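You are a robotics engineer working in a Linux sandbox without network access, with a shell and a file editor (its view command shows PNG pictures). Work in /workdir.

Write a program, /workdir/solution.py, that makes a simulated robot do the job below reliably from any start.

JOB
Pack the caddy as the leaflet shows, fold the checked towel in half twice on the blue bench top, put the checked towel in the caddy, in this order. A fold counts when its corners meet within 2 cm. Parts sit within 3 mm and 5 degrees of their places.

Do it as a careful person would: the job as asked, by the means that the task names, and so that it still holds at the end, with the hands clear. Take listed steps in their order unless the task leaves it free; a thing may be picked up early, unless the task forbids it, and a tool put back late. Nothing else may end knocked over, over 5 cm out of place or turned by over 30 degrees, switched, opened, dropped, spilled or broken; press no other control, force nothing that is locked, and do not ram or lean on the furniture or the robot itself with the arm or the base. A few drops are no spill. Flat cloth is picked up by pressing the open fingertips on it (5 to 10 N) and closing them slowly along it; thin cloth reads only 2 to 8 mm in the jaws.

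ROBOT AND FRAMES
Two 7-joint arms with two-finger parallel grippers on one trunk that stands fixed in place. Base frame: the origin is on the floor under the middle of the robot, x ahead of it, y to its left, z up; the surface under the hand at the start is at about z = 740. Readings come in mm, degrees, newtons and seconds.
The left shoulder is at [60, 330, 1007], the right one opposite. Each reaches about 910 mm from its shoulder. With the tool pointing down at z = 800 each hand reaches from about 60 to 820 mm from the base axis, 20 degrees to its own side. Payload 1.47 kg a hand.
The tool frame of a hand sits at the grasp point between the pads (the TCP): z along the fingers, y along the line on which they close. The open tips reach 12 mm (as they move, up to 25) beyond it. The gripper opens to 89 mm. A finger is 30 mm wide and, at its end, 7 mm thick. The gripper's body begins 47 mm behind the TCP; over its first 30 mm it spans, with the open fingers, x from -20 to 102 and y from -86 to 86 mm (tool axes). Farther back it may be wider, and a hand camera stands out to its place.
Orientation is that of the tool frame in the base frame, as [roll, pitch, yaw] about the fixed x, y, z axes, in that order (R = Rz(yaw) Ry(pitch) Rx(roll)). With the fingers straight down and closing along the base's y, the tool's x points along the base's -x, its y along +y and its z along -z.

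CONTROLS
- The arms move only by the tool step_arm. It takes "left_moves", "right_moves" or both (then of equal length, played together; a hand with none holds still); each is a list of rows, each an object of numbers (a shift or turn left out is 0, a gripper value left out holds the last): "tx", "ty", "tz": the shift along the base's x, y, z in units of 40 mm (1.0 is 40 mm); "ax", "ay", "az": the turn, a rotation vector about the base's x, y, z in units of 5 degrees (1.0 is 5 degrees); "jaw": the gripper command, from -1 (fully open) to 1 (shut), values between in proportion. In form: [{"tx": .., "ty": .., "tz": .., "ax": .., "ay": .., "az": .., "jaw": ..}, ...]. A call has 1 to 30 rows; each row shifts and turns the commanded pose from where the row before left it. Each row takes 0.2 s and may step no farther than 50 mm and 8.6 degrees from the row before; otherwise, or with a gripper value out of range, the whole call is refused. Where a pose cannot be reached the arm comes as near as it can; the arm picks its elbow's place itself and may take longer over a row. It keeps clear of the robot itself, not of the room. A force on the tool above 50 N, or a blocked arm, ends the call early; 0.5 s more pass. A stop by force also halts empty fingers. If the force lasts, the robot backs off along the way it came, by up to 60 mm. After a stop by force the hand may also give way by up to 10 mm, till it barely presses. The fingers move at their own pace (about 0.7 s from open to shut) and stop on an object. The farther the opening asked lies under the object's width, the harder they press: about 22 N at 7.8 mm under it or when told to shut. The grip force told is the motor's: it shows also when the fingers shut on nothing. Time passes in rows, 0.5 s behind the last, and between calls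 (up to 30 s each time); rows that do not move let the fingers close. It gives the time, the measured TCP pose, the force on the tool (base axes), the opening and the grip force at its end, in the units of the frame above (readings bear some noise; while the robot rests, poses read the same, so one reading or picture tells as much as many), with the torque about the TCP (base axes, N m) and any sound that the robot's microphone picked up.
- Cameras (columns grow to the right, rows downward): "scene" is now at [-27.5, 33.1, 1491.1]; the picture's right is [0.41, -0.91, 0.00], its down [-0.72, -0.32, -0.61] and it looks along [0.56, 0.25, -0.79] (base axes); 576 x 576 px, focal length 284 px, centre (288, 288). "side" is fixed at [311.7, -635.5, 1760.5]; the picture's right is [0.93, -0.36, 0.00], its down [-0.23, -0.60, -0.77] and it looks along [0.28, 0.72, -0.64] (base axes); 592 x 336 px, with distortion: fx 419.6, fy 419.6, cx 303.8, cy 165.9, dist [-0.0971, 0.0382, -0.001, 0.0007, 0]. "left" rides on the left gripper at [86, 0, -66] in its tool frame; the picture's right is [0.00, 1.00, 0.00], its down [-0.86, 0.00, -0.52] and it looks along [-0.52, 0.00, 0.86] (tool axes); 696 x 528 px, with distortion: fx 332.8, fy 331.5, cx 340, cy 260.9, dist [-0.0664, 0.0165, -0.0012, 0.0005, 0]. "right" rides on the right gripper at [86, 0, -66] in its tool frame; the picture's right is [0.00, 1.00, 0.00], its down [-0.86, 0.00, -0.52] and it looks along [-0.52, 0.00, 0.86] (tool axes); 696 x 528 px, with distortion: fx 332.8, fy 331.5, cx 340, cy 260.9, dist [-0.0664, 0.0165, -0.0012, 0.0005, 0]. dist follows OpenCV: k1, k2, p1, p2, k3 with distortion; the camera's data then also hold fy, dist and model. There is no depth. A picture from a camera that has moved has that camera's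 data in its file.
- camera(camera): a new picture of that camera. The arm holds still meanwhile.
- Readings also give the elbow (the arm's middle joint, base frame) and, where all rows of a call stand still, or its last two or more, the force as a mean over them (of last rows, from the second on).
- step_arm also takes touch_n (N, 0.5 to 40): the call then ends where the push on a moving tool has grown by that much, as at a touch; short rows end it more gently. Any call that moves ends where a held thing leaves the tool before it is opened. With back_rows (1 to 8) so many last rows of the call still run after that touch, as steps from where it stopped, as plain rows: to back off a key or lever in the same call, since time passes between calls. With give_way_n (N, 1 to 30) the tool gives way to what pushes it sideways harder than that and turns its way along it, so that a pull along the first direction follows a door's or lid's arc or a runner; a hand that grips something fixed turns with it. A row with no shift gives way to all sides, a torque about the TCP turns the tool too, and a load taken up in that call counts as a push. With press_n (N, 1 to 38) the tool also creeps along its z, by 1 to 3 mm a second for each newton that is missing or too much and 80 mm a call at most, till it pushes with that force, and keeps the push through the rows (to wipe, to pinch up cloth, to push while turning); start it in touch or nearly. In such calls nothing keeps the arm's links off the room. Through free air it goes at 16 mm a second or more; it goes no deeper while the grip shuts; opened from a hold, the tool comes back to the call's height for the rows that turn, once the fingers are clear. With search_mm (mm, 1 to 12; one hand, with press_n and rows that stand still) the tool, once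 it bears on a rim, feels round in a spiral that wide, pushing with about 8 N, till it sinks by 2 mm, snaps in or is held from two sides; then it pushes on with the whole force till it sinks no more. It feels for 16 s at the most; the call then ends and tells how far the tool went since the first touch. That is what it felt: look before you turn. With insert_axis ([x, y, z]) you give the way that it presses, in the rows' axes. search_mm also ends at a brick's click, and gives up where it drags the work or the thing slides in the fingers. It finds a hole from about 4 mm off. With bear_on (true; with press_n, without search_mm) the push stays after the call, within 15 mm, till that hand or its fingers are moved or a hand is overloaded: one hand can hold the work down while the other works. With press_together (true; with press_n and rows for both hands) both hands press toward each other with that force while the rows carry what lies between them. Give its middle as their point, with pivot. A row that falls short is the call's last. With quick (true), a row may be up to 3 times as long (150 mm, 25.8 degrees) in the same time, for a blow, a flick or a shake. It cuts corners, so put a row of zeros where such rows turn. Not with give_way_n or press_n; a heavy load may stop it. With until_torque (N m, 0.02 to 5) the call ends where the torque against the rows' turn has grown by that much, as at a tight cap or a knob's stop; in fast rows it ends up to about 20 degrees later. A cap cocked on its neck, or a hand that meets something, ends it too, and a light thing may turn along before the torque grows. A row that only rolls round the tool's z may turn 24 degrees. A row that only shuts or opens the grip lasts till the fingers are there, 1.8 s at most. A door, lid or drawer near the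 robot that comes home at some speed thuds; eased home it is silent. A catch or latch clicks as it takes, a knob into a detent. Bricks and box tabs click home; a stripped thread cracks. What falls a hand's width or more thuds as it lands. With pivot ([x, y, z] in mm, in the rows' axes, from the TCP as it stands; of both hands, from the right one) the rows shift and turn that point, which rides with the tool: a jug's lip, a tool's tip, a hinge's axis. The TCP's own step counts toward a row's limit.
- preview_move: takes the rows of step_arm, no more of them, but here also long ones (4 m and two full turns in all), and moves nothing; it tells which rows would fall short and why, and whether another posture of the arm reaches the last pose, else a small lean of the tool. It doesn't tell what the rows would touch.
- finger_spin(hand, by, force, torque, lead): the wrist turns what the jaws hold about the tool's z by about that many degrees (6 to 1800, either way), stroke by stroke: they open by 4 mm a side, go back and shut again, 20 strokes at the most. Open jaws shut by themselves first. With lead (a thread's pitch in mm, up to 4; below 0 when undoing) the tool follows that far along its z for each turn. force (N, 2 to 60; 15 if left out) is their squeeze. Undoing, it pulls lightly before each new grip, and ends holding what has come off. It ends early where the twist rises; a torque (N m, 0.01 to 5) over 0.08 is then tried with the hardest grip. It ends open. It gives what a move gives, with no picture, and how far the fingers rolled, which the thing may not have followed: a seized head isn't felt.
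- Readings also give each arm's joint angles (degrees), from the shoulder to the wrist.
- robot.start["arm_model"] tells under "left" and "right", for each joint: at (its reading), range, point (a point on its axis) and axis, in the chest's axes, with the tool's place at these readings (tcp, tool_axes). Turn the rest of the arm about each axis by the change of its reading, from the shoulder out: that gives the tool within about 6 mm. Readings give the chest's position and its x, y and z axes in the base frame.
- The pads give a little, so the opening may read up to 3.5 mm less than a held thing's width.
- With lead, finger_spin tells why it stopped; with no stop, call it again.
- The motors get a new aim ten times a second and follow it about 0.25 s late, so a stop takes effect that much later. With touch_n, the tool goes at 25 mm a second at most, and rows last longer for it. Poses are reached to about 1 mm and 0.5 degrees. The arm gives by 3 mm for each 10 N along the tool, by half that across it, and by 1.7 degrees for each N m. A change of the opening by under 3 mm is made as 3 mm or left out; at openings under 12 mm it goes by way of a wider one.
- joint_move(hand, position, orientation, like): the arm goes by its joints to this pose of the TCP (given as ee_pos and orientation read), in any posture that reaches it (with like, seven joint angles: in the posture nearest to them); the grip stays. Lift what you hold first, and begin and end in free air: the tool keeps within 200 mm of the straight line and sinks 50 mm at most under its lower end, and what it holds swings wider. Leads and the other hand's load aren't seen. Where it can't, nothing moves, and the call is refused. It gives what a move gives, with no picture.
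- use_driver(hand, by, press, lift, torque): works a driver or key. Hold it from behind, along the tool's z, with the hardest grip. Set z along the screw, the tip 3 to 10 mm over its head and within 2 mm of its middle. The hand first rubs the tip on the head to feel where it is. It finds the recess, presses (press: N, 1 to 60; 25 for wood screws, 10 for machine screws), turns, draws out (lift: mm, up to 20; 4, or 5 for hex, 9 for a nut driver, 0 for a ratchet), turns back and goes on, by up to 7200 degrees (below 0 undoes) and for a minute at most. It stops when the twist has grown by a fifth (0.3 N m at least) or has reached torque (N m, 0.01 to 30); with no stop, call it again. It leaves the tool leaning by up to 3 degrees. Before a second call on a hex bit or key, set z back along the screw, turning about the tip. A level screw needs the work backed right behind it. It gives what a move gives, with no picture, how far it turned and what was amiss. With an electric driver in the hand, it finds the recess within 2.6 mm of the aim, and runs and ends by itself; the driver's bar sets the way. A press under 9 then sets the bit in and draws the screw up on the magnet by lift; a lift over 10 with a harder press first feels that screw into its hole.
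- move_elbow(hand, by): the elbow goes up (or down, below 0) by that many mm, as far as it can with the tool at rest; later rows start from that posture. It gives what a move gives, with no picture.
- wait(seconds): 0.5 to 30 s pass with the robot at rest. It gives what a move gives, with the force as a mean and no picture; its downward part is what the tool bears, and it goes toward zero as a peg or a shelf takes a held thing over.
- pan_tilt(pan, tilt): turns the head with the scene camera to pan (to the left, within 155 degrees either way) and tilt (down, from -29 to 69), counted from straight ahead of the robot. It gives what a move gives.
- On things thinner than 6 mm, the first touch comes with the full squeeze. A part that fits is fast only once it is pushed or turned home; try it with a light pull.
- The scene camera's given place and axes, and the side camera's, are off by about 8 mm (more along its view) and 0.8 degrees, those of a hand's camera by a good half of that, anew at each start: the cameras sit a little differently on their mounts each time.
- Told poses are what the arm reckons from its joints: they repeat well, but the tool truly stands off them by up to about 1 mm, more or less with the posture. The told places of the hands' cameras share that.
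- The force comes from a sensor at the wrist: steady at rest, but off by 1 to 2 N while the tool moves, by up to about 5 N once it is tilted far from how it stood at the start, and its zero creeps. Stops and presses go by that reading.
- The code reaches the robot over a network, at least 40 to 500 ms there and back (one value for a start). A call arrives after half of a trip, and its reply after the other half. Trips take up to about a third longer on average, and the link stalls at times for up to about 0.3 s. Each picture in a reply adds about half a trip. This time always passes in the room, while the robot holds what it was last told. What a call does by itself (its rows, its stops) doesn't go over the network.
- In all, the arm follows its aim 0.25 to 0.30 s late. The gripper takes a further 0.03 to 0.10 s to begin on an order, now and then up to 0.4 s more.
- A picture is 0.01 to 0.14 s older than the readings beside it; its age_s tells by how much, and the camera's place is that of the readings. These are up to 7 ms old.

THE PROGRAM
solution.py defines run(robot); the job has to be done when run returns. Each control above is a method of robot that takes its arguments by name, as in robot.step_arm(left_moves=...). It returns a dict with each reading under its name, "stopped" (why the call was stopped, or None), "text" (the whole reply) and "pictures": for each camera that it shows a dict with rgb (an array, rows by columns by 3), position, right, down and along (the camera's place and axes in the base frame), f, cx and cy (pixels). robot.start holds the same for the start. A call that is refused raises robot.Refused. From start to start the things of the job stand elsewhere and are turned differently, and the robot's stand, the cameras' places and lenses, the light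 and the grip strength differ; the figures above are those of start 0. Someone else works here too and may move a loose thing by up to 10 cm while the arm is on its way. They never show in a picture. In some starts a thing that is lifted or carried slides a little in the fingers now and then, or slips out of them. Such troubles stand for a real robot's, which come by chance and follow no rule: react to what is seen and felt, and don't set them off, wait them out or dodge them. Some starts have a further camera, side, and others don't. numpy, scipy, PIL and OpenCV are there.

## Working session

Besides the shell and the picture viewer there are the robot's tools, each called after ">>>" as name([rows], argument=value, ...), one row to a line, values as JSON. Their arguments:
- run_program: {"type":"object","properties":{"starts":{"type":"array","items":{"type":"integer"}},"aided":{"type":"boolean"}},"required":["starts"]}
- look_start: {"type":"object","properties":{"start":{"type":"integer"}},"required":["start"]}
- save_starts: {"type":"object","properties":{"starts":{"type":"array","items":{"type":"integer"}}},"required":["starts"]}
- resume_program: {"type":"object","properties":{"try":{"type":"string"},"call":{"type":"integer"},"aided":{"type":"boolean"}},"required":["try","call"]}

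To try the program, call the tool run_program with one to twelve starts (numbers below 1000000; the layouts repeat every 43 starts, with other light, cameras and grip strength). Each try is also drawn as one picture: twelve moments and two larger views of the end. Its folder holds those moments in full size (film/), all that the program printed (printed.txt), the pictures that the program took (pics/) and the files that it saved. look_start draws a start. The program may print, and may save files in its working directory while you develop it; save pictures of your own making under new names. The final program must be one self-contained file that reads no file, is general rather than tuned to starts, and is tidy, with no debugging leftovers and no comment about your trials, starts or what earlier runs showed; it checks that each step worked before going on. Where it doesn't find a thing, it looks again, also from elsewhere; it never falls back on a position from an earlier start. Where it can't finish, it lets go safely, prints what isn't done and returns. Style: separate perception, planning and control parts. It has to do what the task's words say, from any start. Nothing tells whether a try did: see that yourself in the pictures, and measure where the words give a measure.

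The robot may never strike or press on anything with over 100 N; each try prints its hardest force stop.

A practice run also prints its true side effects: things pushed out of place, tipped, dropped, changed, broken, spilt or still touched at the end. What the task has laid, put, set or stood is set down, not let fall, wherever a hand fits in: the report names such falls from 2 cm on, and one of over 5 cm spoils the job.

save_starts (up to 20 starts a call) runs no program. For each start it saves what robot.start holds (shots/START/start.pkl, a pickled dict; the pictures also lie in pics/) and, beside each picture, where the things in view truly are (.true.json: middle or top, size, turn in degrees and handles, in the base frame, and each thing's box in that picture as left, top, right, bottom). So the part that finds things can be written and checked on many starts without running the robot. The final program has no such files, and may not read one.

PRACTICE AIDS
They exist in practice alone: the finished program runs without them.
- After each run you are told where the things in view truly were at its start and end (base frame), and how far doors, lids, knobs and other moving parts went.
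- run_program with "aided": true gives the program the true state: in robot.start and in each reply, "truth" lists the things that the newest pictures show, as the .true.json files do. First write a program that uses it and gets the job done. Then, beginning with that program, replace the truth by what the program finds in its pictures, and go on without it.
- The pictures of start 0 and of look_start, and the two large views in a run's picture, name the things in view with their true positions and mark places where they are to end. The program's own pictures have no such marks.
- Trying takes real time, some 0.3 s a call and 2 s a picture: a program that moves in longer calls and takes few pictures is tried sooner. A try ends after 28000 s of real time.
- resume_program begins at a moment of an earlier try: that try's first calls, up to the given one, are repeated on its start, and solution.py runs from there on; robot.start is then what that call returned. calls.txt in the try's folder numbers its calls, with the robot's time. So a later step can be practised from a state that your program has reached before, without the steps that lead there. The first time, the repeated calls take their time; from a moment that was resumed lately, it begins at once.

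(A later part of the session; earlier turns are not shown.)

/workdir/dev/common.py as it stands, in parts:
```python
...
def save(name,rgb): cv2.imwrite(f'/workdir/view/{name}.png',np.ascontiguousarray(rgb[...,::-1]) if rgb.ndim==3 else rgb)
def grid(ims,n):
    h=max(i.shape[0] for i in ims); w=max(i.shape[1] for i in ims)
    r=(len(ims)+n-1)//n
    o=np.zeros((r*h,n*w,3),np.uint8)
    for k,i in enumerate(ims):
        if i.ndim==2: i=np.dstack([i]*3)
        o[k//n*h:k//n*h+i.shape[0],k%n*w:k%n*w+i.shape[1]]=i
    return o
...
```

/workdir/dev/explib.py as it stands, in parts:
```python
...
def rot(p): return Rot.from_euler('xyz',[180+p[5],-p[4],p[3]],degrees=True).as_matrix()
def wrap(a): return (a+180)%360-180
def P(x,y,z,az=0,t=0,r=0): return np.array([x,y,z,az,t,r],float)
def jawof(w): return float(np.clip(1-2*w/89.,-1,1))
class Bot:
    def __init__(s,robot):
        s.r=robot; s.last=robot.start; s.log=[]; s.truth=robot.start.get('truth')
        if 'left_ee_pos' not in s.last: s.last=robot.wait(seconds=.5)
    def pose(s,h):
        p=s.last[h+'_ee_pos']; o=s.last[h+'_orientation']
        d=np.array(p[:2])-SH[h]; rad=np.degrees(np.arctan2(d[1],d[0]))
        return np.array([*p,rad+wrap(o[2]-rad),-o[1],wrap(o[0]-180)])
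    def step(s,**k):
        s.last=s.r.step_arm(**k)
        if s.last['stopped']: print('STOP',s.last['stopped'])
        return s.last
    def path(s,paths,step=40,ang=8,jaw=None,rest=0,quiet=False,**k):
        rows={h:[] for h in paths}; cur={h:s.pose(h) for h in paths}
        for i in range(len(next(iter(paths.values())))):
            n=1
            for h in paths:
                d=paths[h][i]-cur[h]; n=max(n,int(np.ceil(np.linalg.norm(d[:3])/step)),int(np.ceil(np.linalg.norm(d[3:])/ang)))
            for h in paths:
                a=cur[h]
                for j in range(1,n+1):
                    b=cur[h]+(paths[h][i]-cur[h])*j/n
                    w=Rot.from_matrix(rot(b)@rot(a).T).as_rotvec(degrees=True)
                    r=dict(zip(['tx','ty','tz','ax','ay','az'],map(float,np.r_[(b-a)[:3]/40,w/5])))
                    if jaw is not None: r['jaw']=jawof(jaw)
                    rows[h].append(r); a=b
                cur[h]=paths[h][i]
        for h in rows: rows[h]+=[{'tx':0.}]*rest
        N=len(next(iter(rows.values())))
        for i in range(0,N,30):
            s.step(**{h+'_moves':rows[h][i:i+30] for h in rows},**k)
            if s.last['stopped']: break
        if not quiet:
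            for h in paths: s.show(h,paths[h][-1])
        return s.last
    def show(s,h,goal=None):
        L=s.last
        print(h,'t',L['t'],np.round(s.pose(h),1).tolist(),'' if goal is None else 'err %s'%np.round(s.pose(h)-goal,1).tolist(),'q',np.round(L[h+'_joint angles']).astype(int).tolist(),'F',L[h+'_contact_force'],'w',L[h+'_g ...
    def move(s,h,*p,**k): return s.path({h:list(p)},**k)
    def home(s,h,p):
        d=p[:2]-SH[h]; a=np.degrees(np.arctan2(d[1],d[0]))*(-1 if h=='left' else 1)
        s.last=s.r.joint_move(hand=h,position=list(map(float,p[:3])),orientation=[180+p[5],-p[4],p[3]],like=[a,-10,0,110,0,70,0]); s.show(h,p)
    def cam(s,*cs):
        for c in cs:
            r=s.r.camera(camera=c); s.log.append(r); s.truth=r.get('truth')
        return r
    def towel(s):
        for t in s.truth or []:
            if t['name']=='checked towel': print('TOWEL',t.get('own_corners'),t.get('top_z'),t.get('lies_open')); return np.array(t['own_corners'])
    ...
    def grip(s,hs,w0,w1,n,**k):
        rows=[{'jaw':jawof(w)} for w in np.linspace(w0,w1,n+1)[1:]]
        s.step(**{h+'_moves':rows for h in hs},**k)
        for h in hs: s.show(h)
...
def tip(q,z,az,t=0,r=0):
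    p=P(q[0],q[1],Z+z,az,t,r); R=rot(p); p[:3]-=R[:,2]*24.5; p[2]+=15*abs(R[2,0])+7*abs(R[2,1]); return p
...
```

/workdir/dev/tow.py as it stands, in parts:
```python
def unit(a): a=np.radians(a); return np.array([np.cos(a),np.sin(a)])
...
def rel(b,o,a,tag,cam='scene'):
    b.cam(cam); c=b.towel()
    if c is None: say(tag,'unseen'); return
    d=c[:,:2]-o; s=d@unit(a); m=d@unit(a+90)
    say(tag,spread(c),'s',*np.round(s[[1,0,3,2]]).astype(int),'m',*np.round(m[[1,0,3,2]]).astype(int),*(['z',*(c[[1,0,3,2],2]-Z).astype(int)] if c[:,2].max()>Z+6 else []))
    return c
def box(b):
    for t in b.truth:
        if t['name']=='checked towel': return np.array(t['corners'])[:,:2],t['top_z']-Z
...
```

>>> run_program(starts=[13,56,99,142,185,228,271,314,357,400], aided=true)

```text
start 13: the program ran to its end; ended at 124 s after 48 calls; force stops 0; side effects: none; picture: runs/012_start13/film.png
truly, at the start (base frame, mm): wooden caddy middle [397.0, 570.0, 861.0], turned -17.0 degrees; oil bottle middle [741.0, 86.0, 890.0], turned -108.0 degrees; tape roll middle [629.0, 191.0, 844.0], turned 128.0 degrees; round capacitor middle [439.0, -142.0, 869.0], turned -176.0 degrees; pocket torch middle [711.0, 307.0, 890.0], turned -53.0 degrees; grease tin middle [575.0, 301.0, 858.0], turned -25.0 degrees; solder tube middle [598.0, 15.0, 872.0], turned 13.0 degrees; copper wire reel middle [619.0, -168.0, 860.0], turned 75.0 degrees; fuse tube middle [569.0, -44.0, 862.0], turned 72.0 degrees; checked towel middle [345.0, 137.0, 836.0], its own corners [[236.0, -62.0, 836.0], [511.0, -14.0, 836.0], [446.0, 334.0, 836.0], [180.0, 290.0, 836.0]], 100% lying open; blue bench top top [585.0, 345.0, 835.0], turned -90.0 degrees; caddy top [380.0,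 515.0, 843.0], turned -17.0 degrees; caddy leaflet middle [713.0, 626.0, 968.0], turned -88.0 degrees; run capacitor middle [480.0, -328.0, 749.0], turned -82.0 degrees
truly, at the end (base frame, mm): wooden caddy middle [397.0, 570.0, 861.0], turned -17.0 degrees; oil bottle middle [741.0, 86.0, 890.0], turned -108.0 degrees; tape roll middle [629.0, 191.0, 844.0], turned 128.0 degrees; round capacitor middle [439.0, -142.0, 869.0], turned -176.0 degrees; pocket torch middle [711.0, 307.0, 890.0], turned -53.0 degrees; grease tin middle [575.0, 301.0, 858.0], turned -25.0 degrees; solder tube middle [598.0, 15.0, 872.0], turned 13.0 degrees; copper wire reel middle [619.0, -168.0, 860.0], turned 75.0 degrees; fuse tube middle [569.0, -44.0, 862.0], turned 72.0 degrees; checked towel middle [346.0, 142.0, 840.0], its own corners [[442.0, 161.0, 836.0], [444.0, 150.0, 836.0], [457.0, 150.0, 847.0], [441.0, 177.0, 844.0]], 28% lying open; caddy top [380.0, 515.0, 843.0], turned -17.0 degrees; run capacitor middle [480.0, -328.0, 749.0], turned -82.0 degrees; speed switch middle [560.0, -333.0, 750.0], turned -96.0 degrees; terminal block middle [640.0, -325.0, 749.0], turned -78.0 degrees
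w [2.4, 2.4] gaps [-1.  0. -1.] [ 0.  3. -1.]
fold2 single 1 W,F 35 7 w [2.8]
 air 31 s -30 -20 -18 -4 m -50 -54 -59 -67 z 20 18 21 26
 end 18 s 136 153 153 153 m -67 -64 -71 -73
carry e,top -21 20.0 d,W,F 2 30 4 w [2.4]
 air 41 s -19 4 6 20 m -51 -43 -41 -61 z 21 11 11 28
 end 30 s 153 171 176 161 m -52 -38 -38 -64
carry e,top -14 27.0 d,W,F 8 40 4 w [3.2]
 air 36 s -15 4 4 18 m -54 -45 -34 -63 z 19 12 9 25
 end 32 s 151 157 168 161 m -58 -49 -37 -67 z 1 1 9 12

start 56: the program ran to its end; ended at 112 s after 52 calls; force stops 3, the hardest at 72 N; side effects: none; picture: runs/012_start56/film.png
truly, at the start (base frame, mm): wooden caddy middle [397.0, 570.0, 861.0], turned -17.0 degrees; oil bottle middle [741.0, 86.0, 890.0], turned -108.0 degrees; tape roll middle [629.0, 191.0, 844.0], turned 128.0 degrees; round capacitor middle [439.0, -142.0, 869.0], turned -176.0 degrees; pocket torch middle [711.0, 307.0, 890.0], turned -53.0 degrees; grease tin middle [575.0, 301.0, 858.0], turned -25.0 degrees; solder tube middle [598.0, 15.0, 872.0], turned 13.0 degrees; copper wire reel middle [619.0, -168.0, 860.0], turned 75.0 degrees; fuse tube middle [569.0, -44.0, 862.0], turned 72.0 degrees; checked towel middle [345.0, 137.0, 836.0], its own corners [[236.0, -62.0, 836.0], [511.0, -14.0, 836.0], [446.0, 334.0, 836.0], [180.0, 290.0, 836.0]], 100% lying open; blue bench top top [585.0, 345.0, 835.0], turned -90.0 degrees; caddy top [380.0, 515.0, 843.0], turned -17.0 degrees; caddy leaflet middle [713.0, 626.0, 968.0], turned -88.0 degrees
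truly, at the end (base frame, mm): wooden caddy middle [397.0, 570.0, 861.0], turned -17.0 degrees; oil bottle middle [741.0, 86.0, 890.0], turned -108.0 degrees; tape roll middle [629.0, 191.0, 844.0], turned 128.0 degrees; round capacitor middle [439.0, -142.0, 869.0], turned -176.0 degrees; pocket torch middle [711.0, 307.0, 890.0], turned -53.0 degrees; grease tin middle [575.0, 301.0, 858.0], turned -25.0 degrees; solder tube middle [598.0, 15.0, 872.0], turned 13.0 degrees; copper wire reel middle [619.0, -168.0, 860.0], turned 75.0 degrees; fuse tube middle [569.0, -44.0, 862.0], turned 72.0 degrees; checked towel middle [417.0, 164.0, 847.0], its own corners [[495.0, 176.0, 836.0], [478.0, 162.0, 836.0], [505.0, 192.0, 847.0], [502.0, 189.0, 847.0]], 21% lying open; blue bench top top [585.0, 345.0, 835.0], turned -90.0 degrees; caddy top [380.0, 515.0, 843.0], turned -17.0 degrees
w [2.4, 2.4] gaps [-2.  0. -1.] [ 0.  2. -1.]
fold2 single 0 W,F 40 7 w [4.1, 4.1]
 air 27 s -26 -12 -2 1 m -60 -63 -61 -59 z 23 19 19 22
 end 40 s 157 175 191 195 m -66 -69 -65 -66 z 1 1 12 12
carry e,top 75 46.0 d,W,F 8 30 4 w [0.0]
 air 40 s -101 -83 -67 -63 m -42 -45 -41 -42 z 1 1 12 12
 end 41 s 74 92 109 114 m -42 -45 -41 -42 z 1 1 12 12
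carry e,top -12 42.0 d,W,F 8 30 8 w [0.0]
 air 41 s -97 -79 -62 -58 m -41 -44 -40 -41 z 1 1 12 12
 end 42 s 79 101 115 120 m -41 -43 -39 -39 z 1 1 12 12

start 99: the program ran to its end; ended at 101 s after 36 calls; force stops 0; side effects: none; picture: runs/012_start99/film.png
truly, at the start (base frame, mm): wooden caddy middle [397.0, 570.0, 861.0], turned -17.0 degrees; oil bottle middle [741.0, 87.0, 890.0], turned -108.0 degrees; tape roll middle [628.0, 191.0, 844.0], turned 128.0 degrees; round capacitor middle [439.0, -142.0, 869.0], turned -176.0 degrees; pocket torch middle [710.0, 307.0, 890.0], turned -53.0 degrees; grease tin middle [575.0, 301.0, 858.0], turned -25.0 degrees; solder tube middle [598.0, 15.0, 872.0], turned 14.0 degrees; copper wire reel middle [619.0, -168.0, 860.0], turned 75.0 degrees; fuse tube middle [569.0, -43.0, 862.0], turned 72.0 degrees; checked towel middle [345.0, 137.0, 836.0], its own corners [[237.0, -62.0, 836.0], [511.0, -14.0, 836.0], [446.0, 334.0, 836.0], [180.0, 290.0, 836.0]], 100% lying open; blue bench top top [585.0, 345.0, 835.0], turned -90.0 degrees; caddy top [380.0, 515.0, 843.0], turned -17.0 degrees; caddy leaflet middle [712.0, 626.0, 968.0], turned -88.0 degrees
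truly, at the end (base frame, mm): wooden caddy middle [397.0, 570.0, 861.0], turned -17.0 degrees; oil bottle middle [741.0, 87.0, 890.0], turned -108.0 degrees; tape roll middle [628.0, 191.0, 844.0], turned 128.0 degrees; round capacitor middle [439.0, -142.0, 869.0], turned -176.0 degrees; pocket torch middle [710.0, 307.0, 890.0], turned -53.0 degrees; grease tin middle [575.0, 301.0, 858.0], turned -25.0 degrees; solder tube middle [598.0, 15.0, 872.0], turned 14.0 degrees; copper wire reel middle [619.0, -168.0, 860.0], turned 75.0 degrees; fuse tube middle [569.0, -43.0, 862.0], turned 72.0 degrees; checked towel middle [382.0, 142.0, 849.0], its own corners [[449.0, 159.0, 836.0], [457.0, 127.0, 836.0], [490.0, 131.0, 836.0], [453.0, 158.0, 838.0]], 24% lying open; caddy top [380.0, 515.0, 843.0], turned -17.0 degrees; run capacitor middle [481.0, -328.0, 749.0], turned -82.0 degrees; speed switch middle [560.0, -333.0, 750.0], turned -96.0 degrees; terminal block middle [640.0, -325.0, 749.0], turned -78.0 degrees
w [2.4, 2.4] gaps [-3.  2. -1.] [ 0.  1. -2.]
fold2 single 1 W,F 41 7 w [5.6]
 air 25 s -11 -5 6 11 m -52 -49 -51 -63 z 16 11 13 22
 end 21 s 149 166 169 159 m -59 -49 -53 -67
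carry e,top -16 28.0 d,W,F -4 40 8 w [8.8]
 air 59 s 13 -6 -2 52 m -80 -52 -55 -58 z 13 1 3 13
 end 50 s 139 156 158 165 m -77 -48 -52 -97

start 142: the program ran to its end; ended at 101 s after 36 calls; force stops 0; side effects: none; picture: runs/012_start142/film.png
truly, at the start (base frame, mm): wooden caddy middle [397.0, 570.0, 861.0], turned -17.0 degrees; oil bottle middle [741.0, 86.0, 890.0], turned -108.0 degrees; tape roll middle [629.0, 191.0, 844.0], turned 128.0 degrees; round capacitor middle [439.0, -142.0, 869.0], turned -176.0 degrees; pocket torch middle [711.0, 307.0, 890.0], turned -53.0 degrees; grease tin middle [575.0, 301.0, 858.0], turned -25.0 degrees; solder tube middle [598.0, 15.0, 872.0], turned 13.0 degrees; copper wire reel middle [619.0, -168.0, 860.0], turned 75.0 degrees; fuse tube middle [569.0, -44.0, 862.0], turned 72.0 degrees; checked towel middle [345.0, 137.0, 836.0], its own corners [[236.0, -62.0, 836.0], [511.0, -14.0, 836.0], [446.0, 334.0, 836.0], [180.0, 290.0, 836.0]], 100% lying open; blue bench top top [585.0, 345.0, 835.0], turned -90.0 degrees; caddy top [380.0, 515.0, 843.0], turned -17.0 degrees; open fan base middle [540.0, -540.0, 775.0], turned -90.0 degrees; run capacitor middle [480.0, -328.0, 749.0], turned -82.0 degrees; speed switch middle [560.0, -333.0, 750.0], turned -96.0 degrees; terminal block middle [640.0, -325.0, 749.0], turned -78.0 degrees
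truly, at the end (base frame, mm): wooden caddy middle [397.0, 570.0, 861.0], turned -17.0 degrees; oil bottle middle [741.0, 86.0, 890.0], turned -108.0 degrees; tape roll middle [629.0, 191.0, 844.0], turned 128.0 degrees; round capacitor middle [439.0, -142.0, 869.0], turned -176.0 degrees; pocket torch middle [711.0, 307.0, 890.0], turned -53.0 degrees; grease tin middle [575.0, 301.0, 858.0], turned -25.0 degrees; solder tube middle [598.0, 15.0, 872.0], turned 13.0 degrees; copper wire reel middle [619.0, -168.0, 860.0], turned 75.0 degrees; fuse tube middle [569.0, -44.0, 862.0], turned 72.0 degrees; checked towel middle [384.0, 139.0, 850.0], its own corners [[449.0, 167.0, 836.0], [456.0, 119.0, 836.0], [481.0, 140.0, 840.0], [455.0, 163.0, 837.0]], 22% lying open; caddy top [380.0, 515.0, 843.0], turned -17.0 degrees; run capacitor middle [480.0, -328.0, 749.0], turned -82.0 degrees; speed switch middle [560.0, -333.0, 750.0], turned -96.0 degrees; terminal block middle [640.0, -325.0, 749.0], turned -78.0 degrees
w [6.0, 2.4] gaps [-4.  1. -1.] [ 0.  0. -2.]
fold2 single 1 W,F 41 7 w [5.6]
 air 29 s -11 -2 8 14 m -45 -44 -45 -59 z 15 9 11 21
 end 22 s 155 169 172 161 m -53 -45 -47 -65
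carry e,top -15 28.0 d,W,F 2 30 4 w [9.9]
 air 45 s -12 -20 -21 11 m -93 -54 -62 -76 z 24 1 2 17
 end 49 s 125 154 155 157 m -83 -44 -51 -85

start 185: the program ran to its end; ended at 107 s after 44 calls; force stops 0; side effects: none; picture: runs/012_start185/film.png
truly, at the start (base frame, mm): wooden caddy middle [397.0, 570.0, 861.0], turned -17.0 degrees; oil bottle middle [741.0, 86.0, 890.0], turned -108.0 degrees; tape roll middle [629.0, 191.0, 844.0], turned 128.0 degrees; round capacitor middle [439.0, -142.0, 869.0], turned -176.0 degrees; pocket torch middle [711.0, 307.0, 890.0], turned -53.0 degrees; grease tin middle [575.0, 301.0, 858.0], turned -25.0 degrees; solder tube middle [598.0, 15.0, 872.0], turned 13.0 degrees; copper wire reel middle [619.0, -168.0, 860.0], turned 75.0 degrees; fuse tube middle [569.0, -44.0, 862.0], turned 72.0 degrees; checked towel middle [345.0, 137.0, 836.0], its own corners [[236.0, -62.0, 836.0], [511.0, -14.0, 836.0], [446.0, 334.0, 836.0], [180.0, 290.0, 836.0]], 100% lying open; blue bench top top [585.0, 345.0, 835.0], turned -90.0 degrees; caddy top [380.0, 515.0, 843.0], turned -17.0 degrees; caddy leaflet middle [713.0, 626.0, 968.0], turned -88.0 degrees
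truly, at the end (base frame, mm): wooden caddy middle [397.0, 570.0, 861.0], turned -17.0 degrees; oil bottle middle [741.0, 86.0, 890.0], turned -108.0 degrees; tape roll middle [629.0, 191.0, 844.0], turned 128.0 degrees; round capacitor middle [439.0, -142.0, 869.0], turned -176.0 degrees; pocket torch middle [711.0, 307.0, 890.0], turned -53.0 degrees; grease tin middle [575.0, 301.0, 858.0], turned -25.0 degrees; solder tube middle [598.0, 15.0, 872.0], turned 13.0 degrees; copper wire reel middle [619.0, -168.0, 860.0], turned 75.0 degrees; fuse tube middle [569.0, -44.0, 862.0], turned 72.0 degrees; checked towel middle [364.0, 157.0, 840.0], its own corners [[444.0, 208.0, 836.0], [470.0, 146.0, 836.0], [475.0, 154.0, 836.0], [451.0, 220.0, 843.0]], 30% lying open; blue bench top top [585.0, 345.0, 835.0], turned -90.0 degrees; caddy top [380.0, 515.0, 843.0], turned -17.0 degrees
w [2.4, 2.4] gaps [-5.  1. -1.] [ 0.  0. -2.]
fold2 single 0 W,F 40 7 w [5.6, 6.0]
 air 57 s -6 -11 -6 10 m -59 -10 -8 -59 z 22 1 1 22
 end 77 s 142 167 180 151 m -73 -10 -7 -71 z 1 1 8 1
carry e,top -22 31.0 d,W,F -4 40 4 w [0.0]
 air 77 s -7 18 31 2 m -77 -14 -11 -75 z 1 1 8 1
 end 77 s 168 193 206 177 m -77 -14 -11 -75 z 1 1 8 1

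start 228: the program ran to its end; ended at 144 s after 60 calls; force stops 0; side effects: none; picture: runs/012_start228/film.png
truly, at the start (base frame, mm): wooden caddy middle [397.0, 570.0, 861.0], turned -17.0 degrees; oil bottle middle [741.0, 87.0, 890.0], turned -108.0 degrees; tape roll middle [628.0, 191.0, 844.0], turned 128.0 degrees; round capacitor middle [439.0, -142.0, 869.0], turned -176.0 degrees; pocket torch middle [710.0, 307.0, 890.0], turned -53.0 degrees; grease tin middle [575.0, 301.0, 858.0], turned -25.0 degrees; solder tube middle [598.0, 15.0, 872.0], turned 14.0 degrees; copper wire reel middle [619.0, -168.0, 860.0], turned 75.0 degrees; fuse tube middle [569.0, -43.0, 862.0], turned 72.0 degrees; checked towel middle [345.0, 137.0, 836.0], its own corners [[237.0, -62.0, 836.0], [511.0, -14.0, 836.0], [446.0, 334.0, 836.0], [180.0, 290.0, 836.0]], 100% lying open; blue bench top top [585.0, 345.0, 835.0], turned -90.0 degrees; caddy top [380.0, 515.0, 843.0], turned -17.0 degrees; caddy leaflet middle [712.0, 626.0, 968.0], turned -88.0 degrees
truly, at the end (base frame, mm): wooden caddy middle [397.0, 570.0, 861.0], turned -17.0 degrees; oil bottle middle [741.0, 87.0, 890.0], turned -108.0 degrees; tape roll middle [628.0, 191.0, 844.0], turned 128.0 degrees; round capacitor middle [439.0, -142.0, 869.0], turned -176.0 degrees; pocket torch middle [710.0, 307.0, 890.0], turned -53.0 degrees; grease tin middle [575.0, 301.0, 858.0], turned -25.0 degrees; solder tube middle [598.0, 15.0, 872.0], turned 14.0 degrees; copper wire reel middle [619.0, -168.0, 860.0], turned 75.0 degrees; fuse tube middle [569.0, -43.0, 862.0], turned 72.0 degrees; checked towel middle [366.0, 134.0, 839.0], its own corners [[475.0, 146.0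, 837.0], [470.0, 138.0, 836.0], [473.0, 125.0, 840.0], [473.0, 137.0, 839.0]], 28% lying open; caddy top [380.0, 515.0, 843.0], turned -17.0 degrees
w [2.3, 2.3] gaps [-1.  0. -1.] [ 1.  2. -1.]
fold2 single 0 W,F 40 7 w [5.3, 5.6]
 air 40 s -31 -16 6 10 m -62 -65 -61 -62 z 24 19 20 23
 end 21 s 135 145 137 128 m -78 -76 -81 -90
carry e,top -32 23.0 d,W,F 8 40 4 w [0.0]
 air 21 s -16 -6 -14 -22 m -73 -70 -75 -84
 end 21 s 159 169 161 153 m -73 -70 -75 -84
carry e,top -8 23.0 d,W,F -4 40 4 w [0.0]
 air 21 s -4 6 -2 -10 m -73 -70 -75 -84
 end 21 s 171 181 173 165 m -73 -70 -75 -84

start 271: the program ran to its end; ended at 116 s after 44 calls; force stops 0; side effects: none; picture: runs/012_start271/film.png
truly, at the start (base frame, mm): wooden caddy middle [397.0, 570.0, 861.0], turned -17.0 degrees; oil bottle middle [741.0, 87.0, 890.0], turned -108.0 degrees; tape roll middle [628.0, 191.0, 844.0], turned 128.0 degrees; round capacitor middle [439.0, -142.0, 869.0], turned -176.0 degrees; pocket torch middle [710.0, 307.0, 890.0], turned -53.0 degrees; grease tin middle [575.0, 301.0, 858.0], turned -25.0 degrees; solder tube middle [598.0, 15.0, 872.0], turned 14.0 degrees; copper wire reel middle [619.0, -168.0, 860.0], turned 75.0 degrees; fuse tube middle [569.0, -43.0, 862.0], turned 72.0 degrees; checked towel middle [345.0, 137.0, 836.0], its own corners [[237.0, -62.0, 836.0], [511.0, -14.0, 836.0], [446.0, 334.0, 836.0], [180.0, 290.0, 836.0]], 100% lying open; blue bench top top [585.0, 345.0, 835.0], turned -90.0 degrees; caddy top [380.0, 515.0, 843.0], turned -17.0 degrees; open fan base middle [540.0, -540.0, 775.0], turned -90.0 degrees; run capacitor middle [481.0, -328.0, 749.0], turned -82.0 degrees; speed switch middle [560.0, -333.0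, 750.0], turned -96.0 degrees; caddy leaflet middle [712.0, 626.0, 968.0], turned -88.0 degrees
truly, at the end (base frame, mm): wooden caddy middle [397.0, 570.0, 861.0], turned -17.0 degrees; oil bottle middle [741.0, 87.0, 890.0], turned -108.0 degrees; tape roll middle [628.0, 191.0, 844.0], turned 128.0 degrees; round capacitor middle [439.0, -142.0, 869.0], turned -176.0 degrees; pocket torch middle [710.0, 307.0, 890.0], turned -53.0 degrees; grease tin middle [575.0, 301.0, 858.0], turned -25.0 degrees; solder tube middle [598.0, 15.0, 872.0], turned 14.0 degrees; copper wire reel middle [619.0, -168.0, 860.0], turned 75.0 degrees; fuse tube middle [569.0, -43.0, 862.0], turned 72.0 degrees; checked towel middle [364.0, 166.0, 845.0], its own corners [[425.0, 190.0, 836.0], [471.0, 155.0, 836.0], [477.0, 160.0, 838.0], [434.0, 212.0, 836.0]], 29% lying open; caddy top [380.0, 515.0, 843.0], turned -17.0 degrees
w [5.0, 2.3] gaps [-3.  1. -1.] [-1.  2. -1.]
fold2 single 0 W,F 30 7 w [3.6, 3.6]
 air 74 s -21 -36 5 14 m -62 -8 1 -60 z 20 1 1 21
 end 68 s 148 141 163 156 m -66 -8 1 -66
carry e,top -17 35.0 d,W,F 8 30 4 w [0.0]
 air 68 s -17 -25 -3 -10 m -71 -13 -4 -71
 end 68 s 158 150 172 165 m -71 -13 -4 -71

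start 314: the program ran to its end; ended at 116 s after 44 calls; force stops 0; side effects: none; picture: runs/012_start314/film.png
truly, at the start (base frame, mm): wooden caddy middle [397.0, 570.0, 861.0], turned -17.0 degrees; oil bottle middle [741.0, 86.0, 890.0], turned -108.0 degrees; tape roll middle [629.0, 191.0, 844.0], turned 128.0 degrees; round capacitor middle [439.0, -142.0, 869.0], turned -176.0 degrees; pocket torch middle [711.0, 307.0, 890.0], turned -53.0 degrees; grease tin middle [575.0, 301.0, 858.0], turned -25.0 degrees; solder tube middle [598.0, 15.0, 872.0], turned 13.0 degrees; copper wire reel middle [619.0, -168.0, 860.0], turned 75.0 degrees; fuse tube middle [569.0, -44.0, 862.0], turned 72.0 degrees; checked towel middle [345.0, 137.0, 836.0], its own corners [[236.0, -62.0, 836.0], [511.0, -14.0, 836.0], [446.0, 334.0, 836.0], [180.0, 290.0, 836.0]], 100% lying open; blue bench top top [585.0, 345.0, 835.0], turned -90.0 degrees; caddy top [380.0, 515.0, 843.0], turned -17.0 degrees; caddy leaflet middle [713.0, 626.0, 968.0], turned -88.0 degrees
truly, at the end (base frame, mm): wooden caddy middle [397.0, 570.0, 861.0], turned -17.0 degrees; oil bottle middle [741.0, 86.0, 890.0], turned -108.0 degrees; tape roll middle [629.0, 191.0, 844.0], turned 128.0 degrees; round capacitor middle [439.0, -142.0, 869.0], turned -176.0 degrees; pocket torch middle [711.0, 307.0, 890.0], turned -53.0 degrees; grease tin middle [575.0, 301.0, 858.0], turned -25.0 degrees; solder tube middle [598.0, 15.0, 872.0], turned 13.0 degrees; copper wire reel middle [619.0, -168.0, 860.0], turned 75.0 degrees; fuse tube middle [569.0, -44.0, 862.0], turned 72.0 degrees; checked towel middle [370.0, 148.0, 840.0], its own corners [[469.0, 191.0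, 836.0], [475.0, 146.0, 836.0], [477.0, 144.0, 837.0], [471.0, 192.0, 837.0]], 29% lying open; caddy top [380.0, 515.0, 843.0], turned -17.0 degrees
w [2.4, 2.4] gaps [-3.  1. -1.] [-1.  1. -1.]
fold2 single 0 W,F 40 7 w [4.5, 2.4]
 air 39 s -35 -24 -19 -11 m -66 -35 -35 -55 z 27 6 8 21
 end 48 s 145 172 175 145 m -75 -39 -40 -78
carry e,top -23 31.0 d,W,F -4 30 8 w [0.0]
 air 48 s -3 24 26 -3 m -75 -39 -40 -78
 end 48 s 172 199 201 172 m -75 -39 -40 -78

start 357: the program ran to its end; ended at 112 s after 44 calls; force stops 0; side effects: none; picture: runs/012_start357/film.png
truly, at the start (base frame, mm): wooden caddy middle [397.0, 570.0, 861.0], turned -17.0 degrees; oil bottle middle [741.0, 86.0, 890.0], turned -108.0 degrees; tape roll middle [629.0, 191.0, 844.0], turned 128.0 degrees; round capacitor middle [439.0, -142.0, 869.0], turned -176.0 degrees; pocket torch middle [711.0, 307.0, 890.0], turned -53.0 degrees; grease tin middle [575.0, 301.0, 858.0], turned -25.0 degrees; solder tube middle [598.0, 15.0, 872.0], turned 13.0 degrees; copper wire reel middle [619.0, -168.0, 860.0], turned 75.0 degrees; fuse tube middle [569.0, -44.0, 862.0], turned 72.0 degrees; checked towel middle [345.0, 137.0, 836.0], its own corners [[236.0, -62.0, 836.0], [511.0, -14.0, 836.0], [446.0, 334.0, 836.0], [180.0, 290.0, 836.0]], 100% lying open; blue bench top top [585.0, 345.0, 835.0], turned -90.0 degrees; caddy top [380.0, 515.0, 843.0], turned -17.0 degrees; caddy leaflet middle [713.0, 626.0, 968.0], turned -88.0 degrees
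truly, at the end (base frame, mm): wooden caddy middle [397.0, 570.0, 861.0], turned -17.0 degrees; oil bottle middle [741.0, 86.0, 890.0], turned -108.0 degrees; tape roll middle [629.0, 191.0, 844.0], turned 128.0 degrees; round capacitor middle [439.0, -142.0, 869.0], turned -176.0 degrees; pocket torch middle [711.0, 307.0, 890.0], turned -53.0 degrees; grease tin middle [575.0, 301.0, 858.0], turned -25.0 degrees; solder tube middle [598.0, 15.0, 872.0], turned 13.0 degrees; copper wire reel middle [619.0, -168.0, 860.0], turned 75.0 degrees; fuse tube middle [569.0, -44.0, 862.0], turned 72.0 degrees; checked towel middle [367.0, 161.0, 841.0], its own corners [[441.0, 198.0, 836.0], [470.0, 160.0, 836.0], [480.0, 164.0, 838.0], [437.0, 206.0, 836.0]], 29% lying open; caddy top [380.0, 515.0, 843.0], turned -17.0 degrees
w [6.5, 3.6] gaps [-5.  1. -1.] [-1.  0. -2.]
fold2 single 0 W,F 30 7 w [6.5, 5.9]
 air 58 s -8 -6 0 16 m -53 -14 -12 -64 z 19 1 1 22
 end 60 s 152 158 160 162 m -62 -15 -6 -66
carry e,top -16 31.0 d,W,F 2 40 4 w [40.0]
 air 60 s -10 -4 -1 0 m -69 -21 -13 -73
 end 60 s 165 171 174 175 m -69 -21 -13 -73

start 400: the program ran to its end; ended at 133 s after 60 calls; force stops 0; side effects: none; picture: runs/012_start400/film.png
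truly, at the start (base frame, mm): wooden caddy middle [397.0, 570.0, 861.0], turned -17.0 degrees; oil bottle middle [741.0, 87.0, 890.0], turned -108.0 degrees; tape roll middle [628.0, 191.0, 844.0], turned 128.0 degrees; round capacitor middle [439.0, -142.0, 869.0], turned -176.0 degrees; pocket torch middle [710.0, 307.0, 890.0], turned -53.0 degrees; grease tin middle [575.0, 301.0, 858.0], turned -25.0 degrees; solder tube middle [598.0, 15.0, 872.0], turned 14.0 degrees; copper wire reel middle [619.0, -168.0, 860.0], turned 75.0 degrees; fuse tube middle [569.0, -43.0, 862.0], turned 72.0 degrees; checked towel middle [345.0, 137.0, 836.0], its own corners [[237.0, -62.0, 836.0], [511.0, -14.0, 836.0], [446.0, 334.0, 836.0], [180.0, 290.0, 836.0]], 100% lying open; blue bench top top [585.0, 345.0, 835.0], turned -90.0 degrees; caddy top [380.0, 515.0, 843.0], turned -17.0 degrees
truly, at the end (base frame, mm): wooden caddy middle [397.0, 570.0, 861.0], turned -17.0 degrees; oil bottle middle [741.0, 87.0, 890.0], turned -108.0 degrees; tape roll middle [628.0, 191.0, 844.0], turned 128.0 degrees; round capacitor middle [439.0, -142.0, 869.0], turned -176.0 degrees; pocket torch middle [710.0, 307.0, 890.0], turned -53.0 degrees; grease tin middle [575.0, 301.0, 858.0], turned -25.0 degrees; solder tube middle [598.0, 15.0, 872.0], turned 14.0 degrees; copper wire reel middle [619.0, -168.0, 860.0], turned 75.0 degrees; fuse tube middle [569.0, -43.0, 862.0], turned 72.0 degrees; checked towel middle [373.0, 143.0, 839.0], its own corners [[480.0, 161.0, 836.0], [471.0, 147.0, 836.0], [481.0, 143.0, 836.0], [481.0, 165.0, 837.0]], 29% lying open; caddy top [380.0, 515.0, 843.0], turned -17.0 degrees
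w [2.4, 2.4] gaps [-2.  1. -1.] [-1.  3. -1.]
fold2 single 0 W,F 35 7 w [4.4, 5.3]
 air 11 s -19 -15 -10 -8 m -56 -59 -56 -57 z 19 16 16 20
 end 22 s 141 157 161 145 m -72 -68 -66 -82
carry e,top -23 27.0 d,W,F 8 40 8 w [19.6]
 air 22 s -19 -3 1 -15 m -66 -63 -61 -76
 end 22 s 156 172 176 160 m -66 -63 -61 -76
carry e,top -8 27.0 d,W,F 2 30 4 w [29.7]
 air 22 s -13 3 7 -9 m -66 -63 -61 -76
 end 22 s 162 178 182 166 m -66 -63 -61 -76
```

```bash
cd /workdir/dev; grep -n STOP -A1 ../runs/012_start56/log.txt | grep -v "changed by" | cut -c1-250 | tail -12; python - <<'EOF'
from common import *
import os
ims=[]
for r in ['012_start13','012_start99','012_start142','012_start400']:
    fs=[f for f in sorted(glob.glob(f'/workdir/runs/{r}/pics/*.png')) if not os.path.basename(f).startswith('000')]
    fs=[f for f in fs if 'scene' not in f][1:5]
    for f in fs:
        im=cv2.imread(f)[...,::-1][40:440,100:600]; im=cv2.resize(im,None,fx=.7,fy=.7,interpolation=cv2.INTER_AREA); cv2.putText(im,r+' '+os.path.basename(f)[:-4],(3,12),0,.4,(0,255,0)); ims.append(im)
save('a',grid(ims,4))
EOF
```

```text
19-left t 60.0 [338.3, 183.5, 862.7, 135.2, -8.1, 0.1]  q [-44, -70, 67, 157, 69, 77, 111] F [0.1, -0.4, 6.9] w 4.1 21.7
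--
36:STOP stopped in row 7 (right hand): the force on the tool passed its limit at 57 N (the readings are from after the stop) (hand on the other arm); the commanded pose is now the measured one
37-left t 95.9 [391.3, 144.4, 887.6, -31.0, 4.5, -8.0] err [17.2, 27.7, -121.9, 13.8, 4.5, -8.0] q [-18, -18, 43, 145, 28, 48, -26] F [0.3, 1.4, -2.2] w 30.0 0.0
38:STOP stopped in row 5 (right hand): the force on the tool passed its limit at 52 N (the readings are from after the stop) (hand on the other arm); the commanded pose is now the measured one
39-TOWEL [[492.0, 172.0, 836.0], [477.0, 161.0, 836.0], [505.0, 189.0, 847.0], [501.0, 186.0, 847.0]] 877.0 0.21
41-left t 104.1 [396.5, 153.2, 908.6, -30.9, 4.0, -3.5]  q [-56, -57, 69, 139, 59, 78, -50] F [0.0, -0.2, 0.0] w 0.0 17.8
--
46:STOP stopped in row 4 (right hand): the force on the tool passed its limit at 72 N (the readings are from after the stop) (hand on the other arm); the commanded pose is now the measured one
47-left t 109.1 [390.1, 140.9, 883.2, -35.2, -0.3, -11.2] err [18.1, 27.6, -126.3, 9.6, -0.3, -11.2] q [-62, -50, 76, 136, 59, 80, -54] F [6.8, 10.5, 0.3] w 30.0 0.1
48:STOP stopped in row 6 (left hand): the arm was blocked (hand on the other arm); the commanded pose is now the measured one
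49-TOWEL [[495.0, 176.0, 836.0], [478.0, 162.0, 836.0], [505.0, 192.0, 847.0], [502.0, 189.0, 847.0]] 871.0 0.21
```

View /workdir/view/a.png

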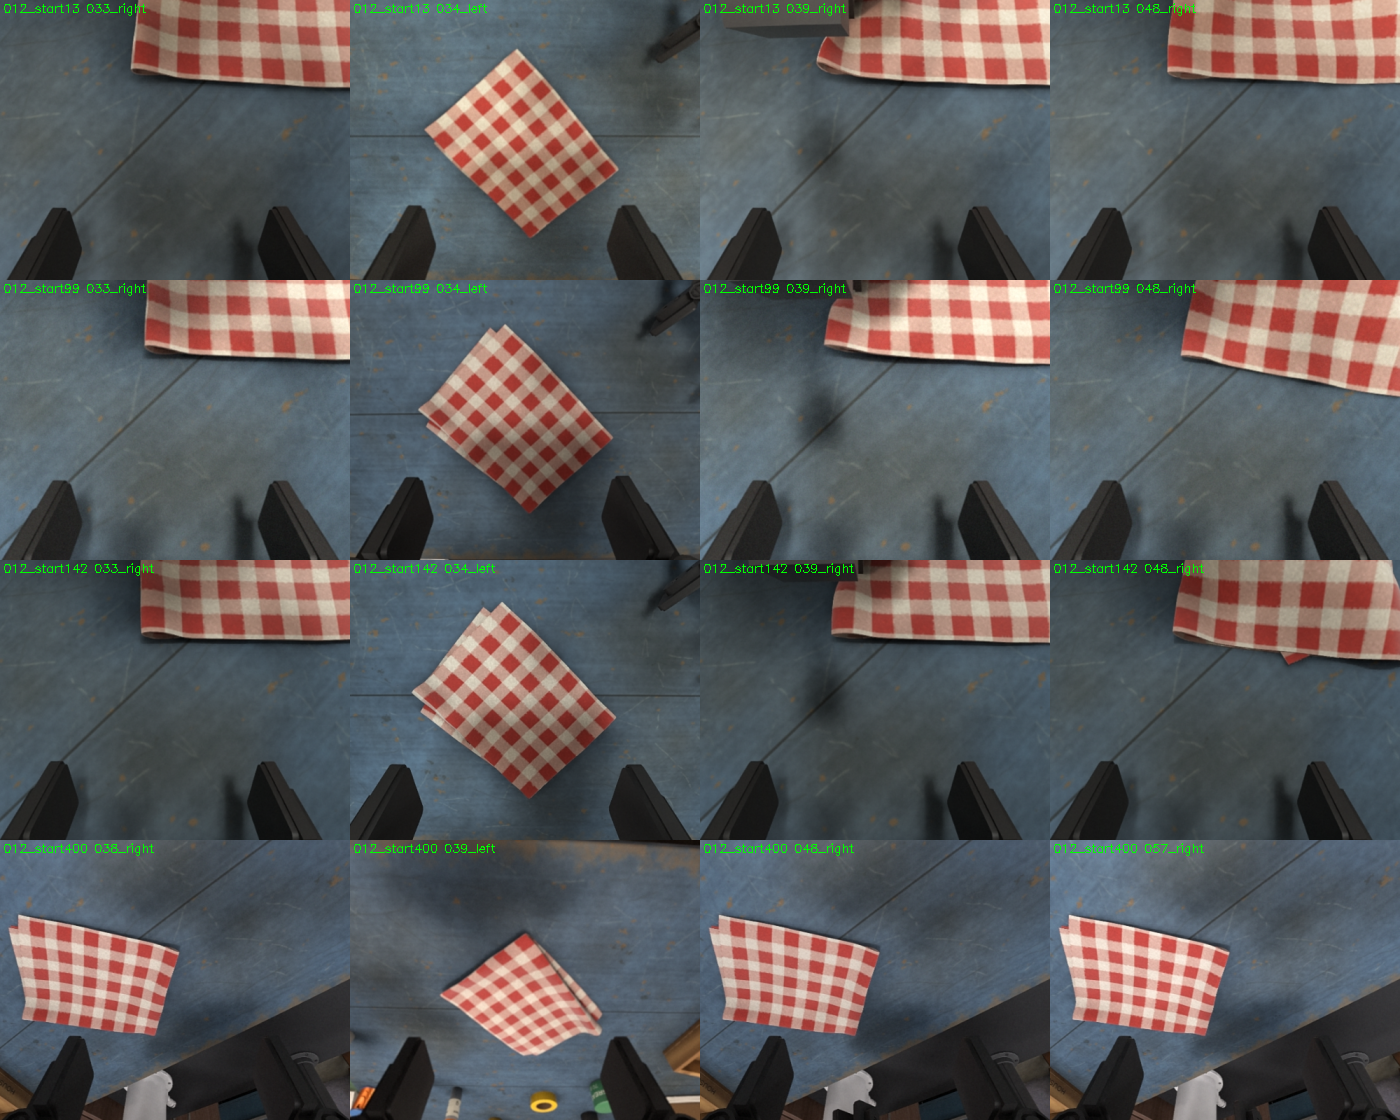

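```bash
cd /workdir; tail -3 runs/011_start13/calls.txt | cut -c1-200; python - <<'EOF'
import re
s=open('dev/explib.py').read()
s=s.replace("""        return np.array([*p,rad+wrap(o[2]-rad),-o[1],wrap(o[0]-180)])""","""        rad=s.az.get(h,rad)
        return np.array([*p,rad+wrap(o[2]-rad),-o[1],wrap(o[0]-180)])""")
s=s.replace("s.r=robot; s.last","s.az={}; s.r=robot; s.last")
s=s.replace("""            if s.last['stopped']: break
""","""            for h in rows: s.az[h]=azs[h][min(i+29,len(azs[h])-1)]
            if s.last['stopped']: break
""")
s=s.replace("rows={h:[] for h in paths};","rows={h:[] for h in paths}; azs={h:[] for h in paths};")
s=s.replace("rows[h].append(r); a=b","rows[h].append(r); azs[h].append(b[3]); a=b")
s=s.replace("like=[a,-10,0,110,0,70,0]); s.show(h,p)","like=[a,-10,0,110,0,70,0]); s.az[h]=p[3]; s.show(h,p)")
s=s.replace("'F',L[h+'_contact_force'],","'F',L[h+'_contact_force'],'M',L[h+'_wrist_torque'],")
open('dev/explib.py','w').write(s)
EOF
cat >> dev/tow.py <<'EOF'
def zt(w): return np.sqrt(55**2-(w/2-9)**2)-30.04
def edgepose(q,a,w,r,z=0):
    # inner finger's pad edge at q, height z; fingers lean toward a
    p=P(q[0],q[1],Z+z,a-90,0,r); R=rot(p); p[:3]-=R[:,2]*zt(w)-R[:,1]*w/2; return p
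def rowsof(b,h,L):
    cur=L[0][0]; rows=[]
    for p,w in L[1:]:
        v=Rot.from_matrix(rot(p)@rot(cur).T).as_rotvec(degrees=True)
        r=dict(zip(['tx','ty','tz','ax','ay','az'],map(float,np.r_[(p-cur)[:3]/40,v/5]))); r['jaw']=jawof(w); rows.append(r); cur=p
    return rows
def shove(b,q,a,W,t,F=7,rmax=14,step=4):
    rr=lambda w:min(rmax,np.degrees(np.arcsin(t/(w+7))))
    b.move('left',edgepose(q,a,W,rr(W),90),edgepose(q,a,W,rr(W),16),jaw=W,quiet=True)
    b.move('left',edgepose(q,a,W,rr(W),-12),step=2.5,touch_n=3)
    ws=[W]*4+list(np.arange(W-step,11,-step))
    L=[(edgepose(q,a,w,rr(w)),w) for w in ws]+[(edgepose(q,a,7,rr(ws[-1])),0)]*4
    b.step(left_moves=rowsof(b,'left',L),press_n=F); b.show('left')
    return b.last['left_grip_width']
EOF
cat > dev/exp_t5.py <<'EOF'
def run(robot):
    b=Bot(robot); b.cam('left'); c=b.towel()[:,:2]; B,tz=box(b); a=45.
    o=B.mean(0); s=(B-o)@unit(a); e=np.sort(s)[:2].mean(); o=o+unit(a)*e
    b.home('left',P(*o,1050,-45))
    for nm,q in [('bench',o-unit(a+90)*120+unit(a)*90),('packet',o+unit(a)*90)]:
        b.move('left',tip(q,60,a-90),tip(q,14,a-90),jaw=40,quiet=True); b.move('left',tip(q,-12,a-90),step=2.5,touch_n=2,quiet=True)
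        for F in (2,7):
            b.step(left_moves=[{'tx':0.}]*12,press_n=F); say(nm,F,b.pose('left')[2],b.last['left_contact_force'],b.last['left_wrist_torque'])
        b.move('left',tip(q,60,a-90),quiet=True)
    rel(b,o,a,'begin','left')
    for l,t in [(26,4),(42,4)]:
        W=l+12; q=o+unit(a)*l
        w=shove(b,q,a,W,t); say('l,t',l,t,'w',w,b.last['left_wrist_torque']); rel(b,o,a,' pinched','left')
        m=o+unit(a)*(75+l/2)
        def tr(L,**k): b.move('left',*[tip(m+unit(a)*d,z,a-90) for d,z in L],**{'step':20,**k})
        tr([(-50,80),(0,150),(60,190),(100,190)],rest=3); rel(b,m+unit(a)*100,a,' air')
        tr([(100,165),(60,152),(20,130),(-20,95),(-55,45),(-75,10)]); rel(b,o,a,' laid')
        b.grip(['left'],0,30,2); tr([(-105,13),(-105,150)])
        b.move('left',P(*(m-[20,0]),Z+180,0,20),jaw=89,quiet=True)
        c=rel(b,o,a,' end','left')
        B,tz=box(b); e=np.sort((B-o)@unit(a))[:2].mean(); o=o+unit(a)*e+unit(a+90)*((B-o)@unit(a+90)).mean()
SEED=0
EOF
cat dev/explib.py dev/tow.py dev/exp_t5.py > solution.py
```

```text
59 116.9 s step_arm
60 117.9 s step_arm
61 118.2 s camera
```

>>> resume_program(try="011_start13", call=61, aided=true)

```text
start 13: the program crashed; ended at 119 s after 2 calls; force stops 0; side effects: none; picture: runs/013_start13/film.png
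truly, at the start (base frame, mm): wooden caddy middle [397.0, 570.0, 861.0], turned -17.0 degrees; oil bottle middle [741.0, 86.0, 890.0], turned -108.0 degrees; tape roll middle [629.0, 191.0, 844.0], turned 128.0 degrees; round capacitor middle [439.0, -142.0, 869.0], turned -176.0 degrees; pocket torch middle [711.0, 307.0, 890.0], turned -53.0 degrees; grease tin middle [575.0, 301.0, 858.0], turned -25.0 degrees; solder tube middle [598.0, 15.0, 872.0], turned 13.0 degrees; copper wire reel middle [619.0, -168.0, 860.0], turned 75.0 degrees; fuse tube middle [569.0, -44.0, 862.0], turned 72.0 degrees; checked towel middle [345.0, 137.0, 836.0], its own corners [[236.0, -62.0, 836.0], [511.0, -14.0, 836.0], [446.0, 334.0, 836.0], [180.0, 290.0, 836.0]], 100% lying open; blue bench top top [585.0, 345.0, 835.0], turned -90.0 degrees; caddy top [380.0, 515.0, 843.0], turned -17.0 degrees; caddy leaflet middle [713.0, 626.0, 968.0], turned -88.0 degrees; run capacitor middle [480.0, -328.0, 749.0], turned -82.0 degrees
truly, at the end (base frame, mm): wooden caddy middle [397.0, 570.0, 861.0], turned -17.0 degrees; oil bottle middle [741.0, 86.0, 890.0], turned -108.0 degrees; tape roll middle [629.0, 191.0, 844.0], turned 128.0 degrees; round capacitor middle [439.0, -142.0, 869.0], turned -176.0 degrees; pocket torch middle [711.0, 307.0, 890.0], turned -53.0 degrees; grease tin middle [575.0, 301.0, 858.0], turned -25.0 degrees; solder tube middle [598.0, 15.0, 872.0], turned 13.0 degrees; copper wire reel middle [619.0, -168.0, 860.0], turned 75.0 degrees; fuse tube middle [569.0, -44.0, 862.0], turned 72.0 degrees; checked towel middle [344.0, 103.0, 839.0], its own corners [[442.0, 145.0, 837.0], [441.0, 132.0, 836.0], [445.0, 145.0, 840.0], [446.0, 146.0,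 839.0]], 27% lying open; blue bench top top [585.0, 345.0, 835.0], turned -90.0 degrees; caddy top [380.0, 515.0, 843.0], turned -17.0 degrees; run capacitor middle [480.0, -328.0, 749.0], turned -82.0 degrees
Traceback (most recent call last):
  File "solution.py", line 152, in run
    b.home('left',P(*o,1050,-45))
    ~~~~~~^^^^^^^^^^^^^^^^^^^^^^^
  File "solution.py", line 51, in home
    s.last=s.r.joint_move(hand=h,position=list(map(float,p[:3])),orientation=[180+p[5],-p[4],p[3]],like=[a,-10,0,110,0,70,0]); s.az[h]=p[3]; s.show(h,p)
           ~~~~~~~~~~~~~~^^^^^^^^^^^^^^^^^^^^^^^^^^^^^^^^^^^^^^^^^^^^^^^^^^^^^^^^^^^^^^^^^^^^^^^^^^^^^^^^^^^^^^^^^^^^^^^^^^^^
Refused: it found no way there; nothing moved
```

```bash
cd /workdir; grep -a "^left" runs/011_start13/log.txt | tail -2 | cut -c1-200; sed -i "s/b.home('left',P(\*o,1050,-45))/b.az['left']=0; b.move('left',P(*o,1050,-45))/" dev/exp_t5.py; cat dev/explib.py dev/tow.py dev/exp_t5.py > solution.py
```

```text
left t 112.0 [252.6, 93.3, 885.8, -183.6, -9.7, 0.1]  q [-25, -97, 65, 155, 71, 97, 176] F [-0.3, -0.1, 0.3] w 30.4 0.1
left t 114.4 [252.6, 93.3, 885.8, -183.6, -9.7, 0.1] err [42.9, 39.4, -95.5, -318.7, -1.7, 0.1] q [-25, -97, 65, 155, 71, 97, 176] F [-0.3, -0.3, 0.3] w 30.4 0.0
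```

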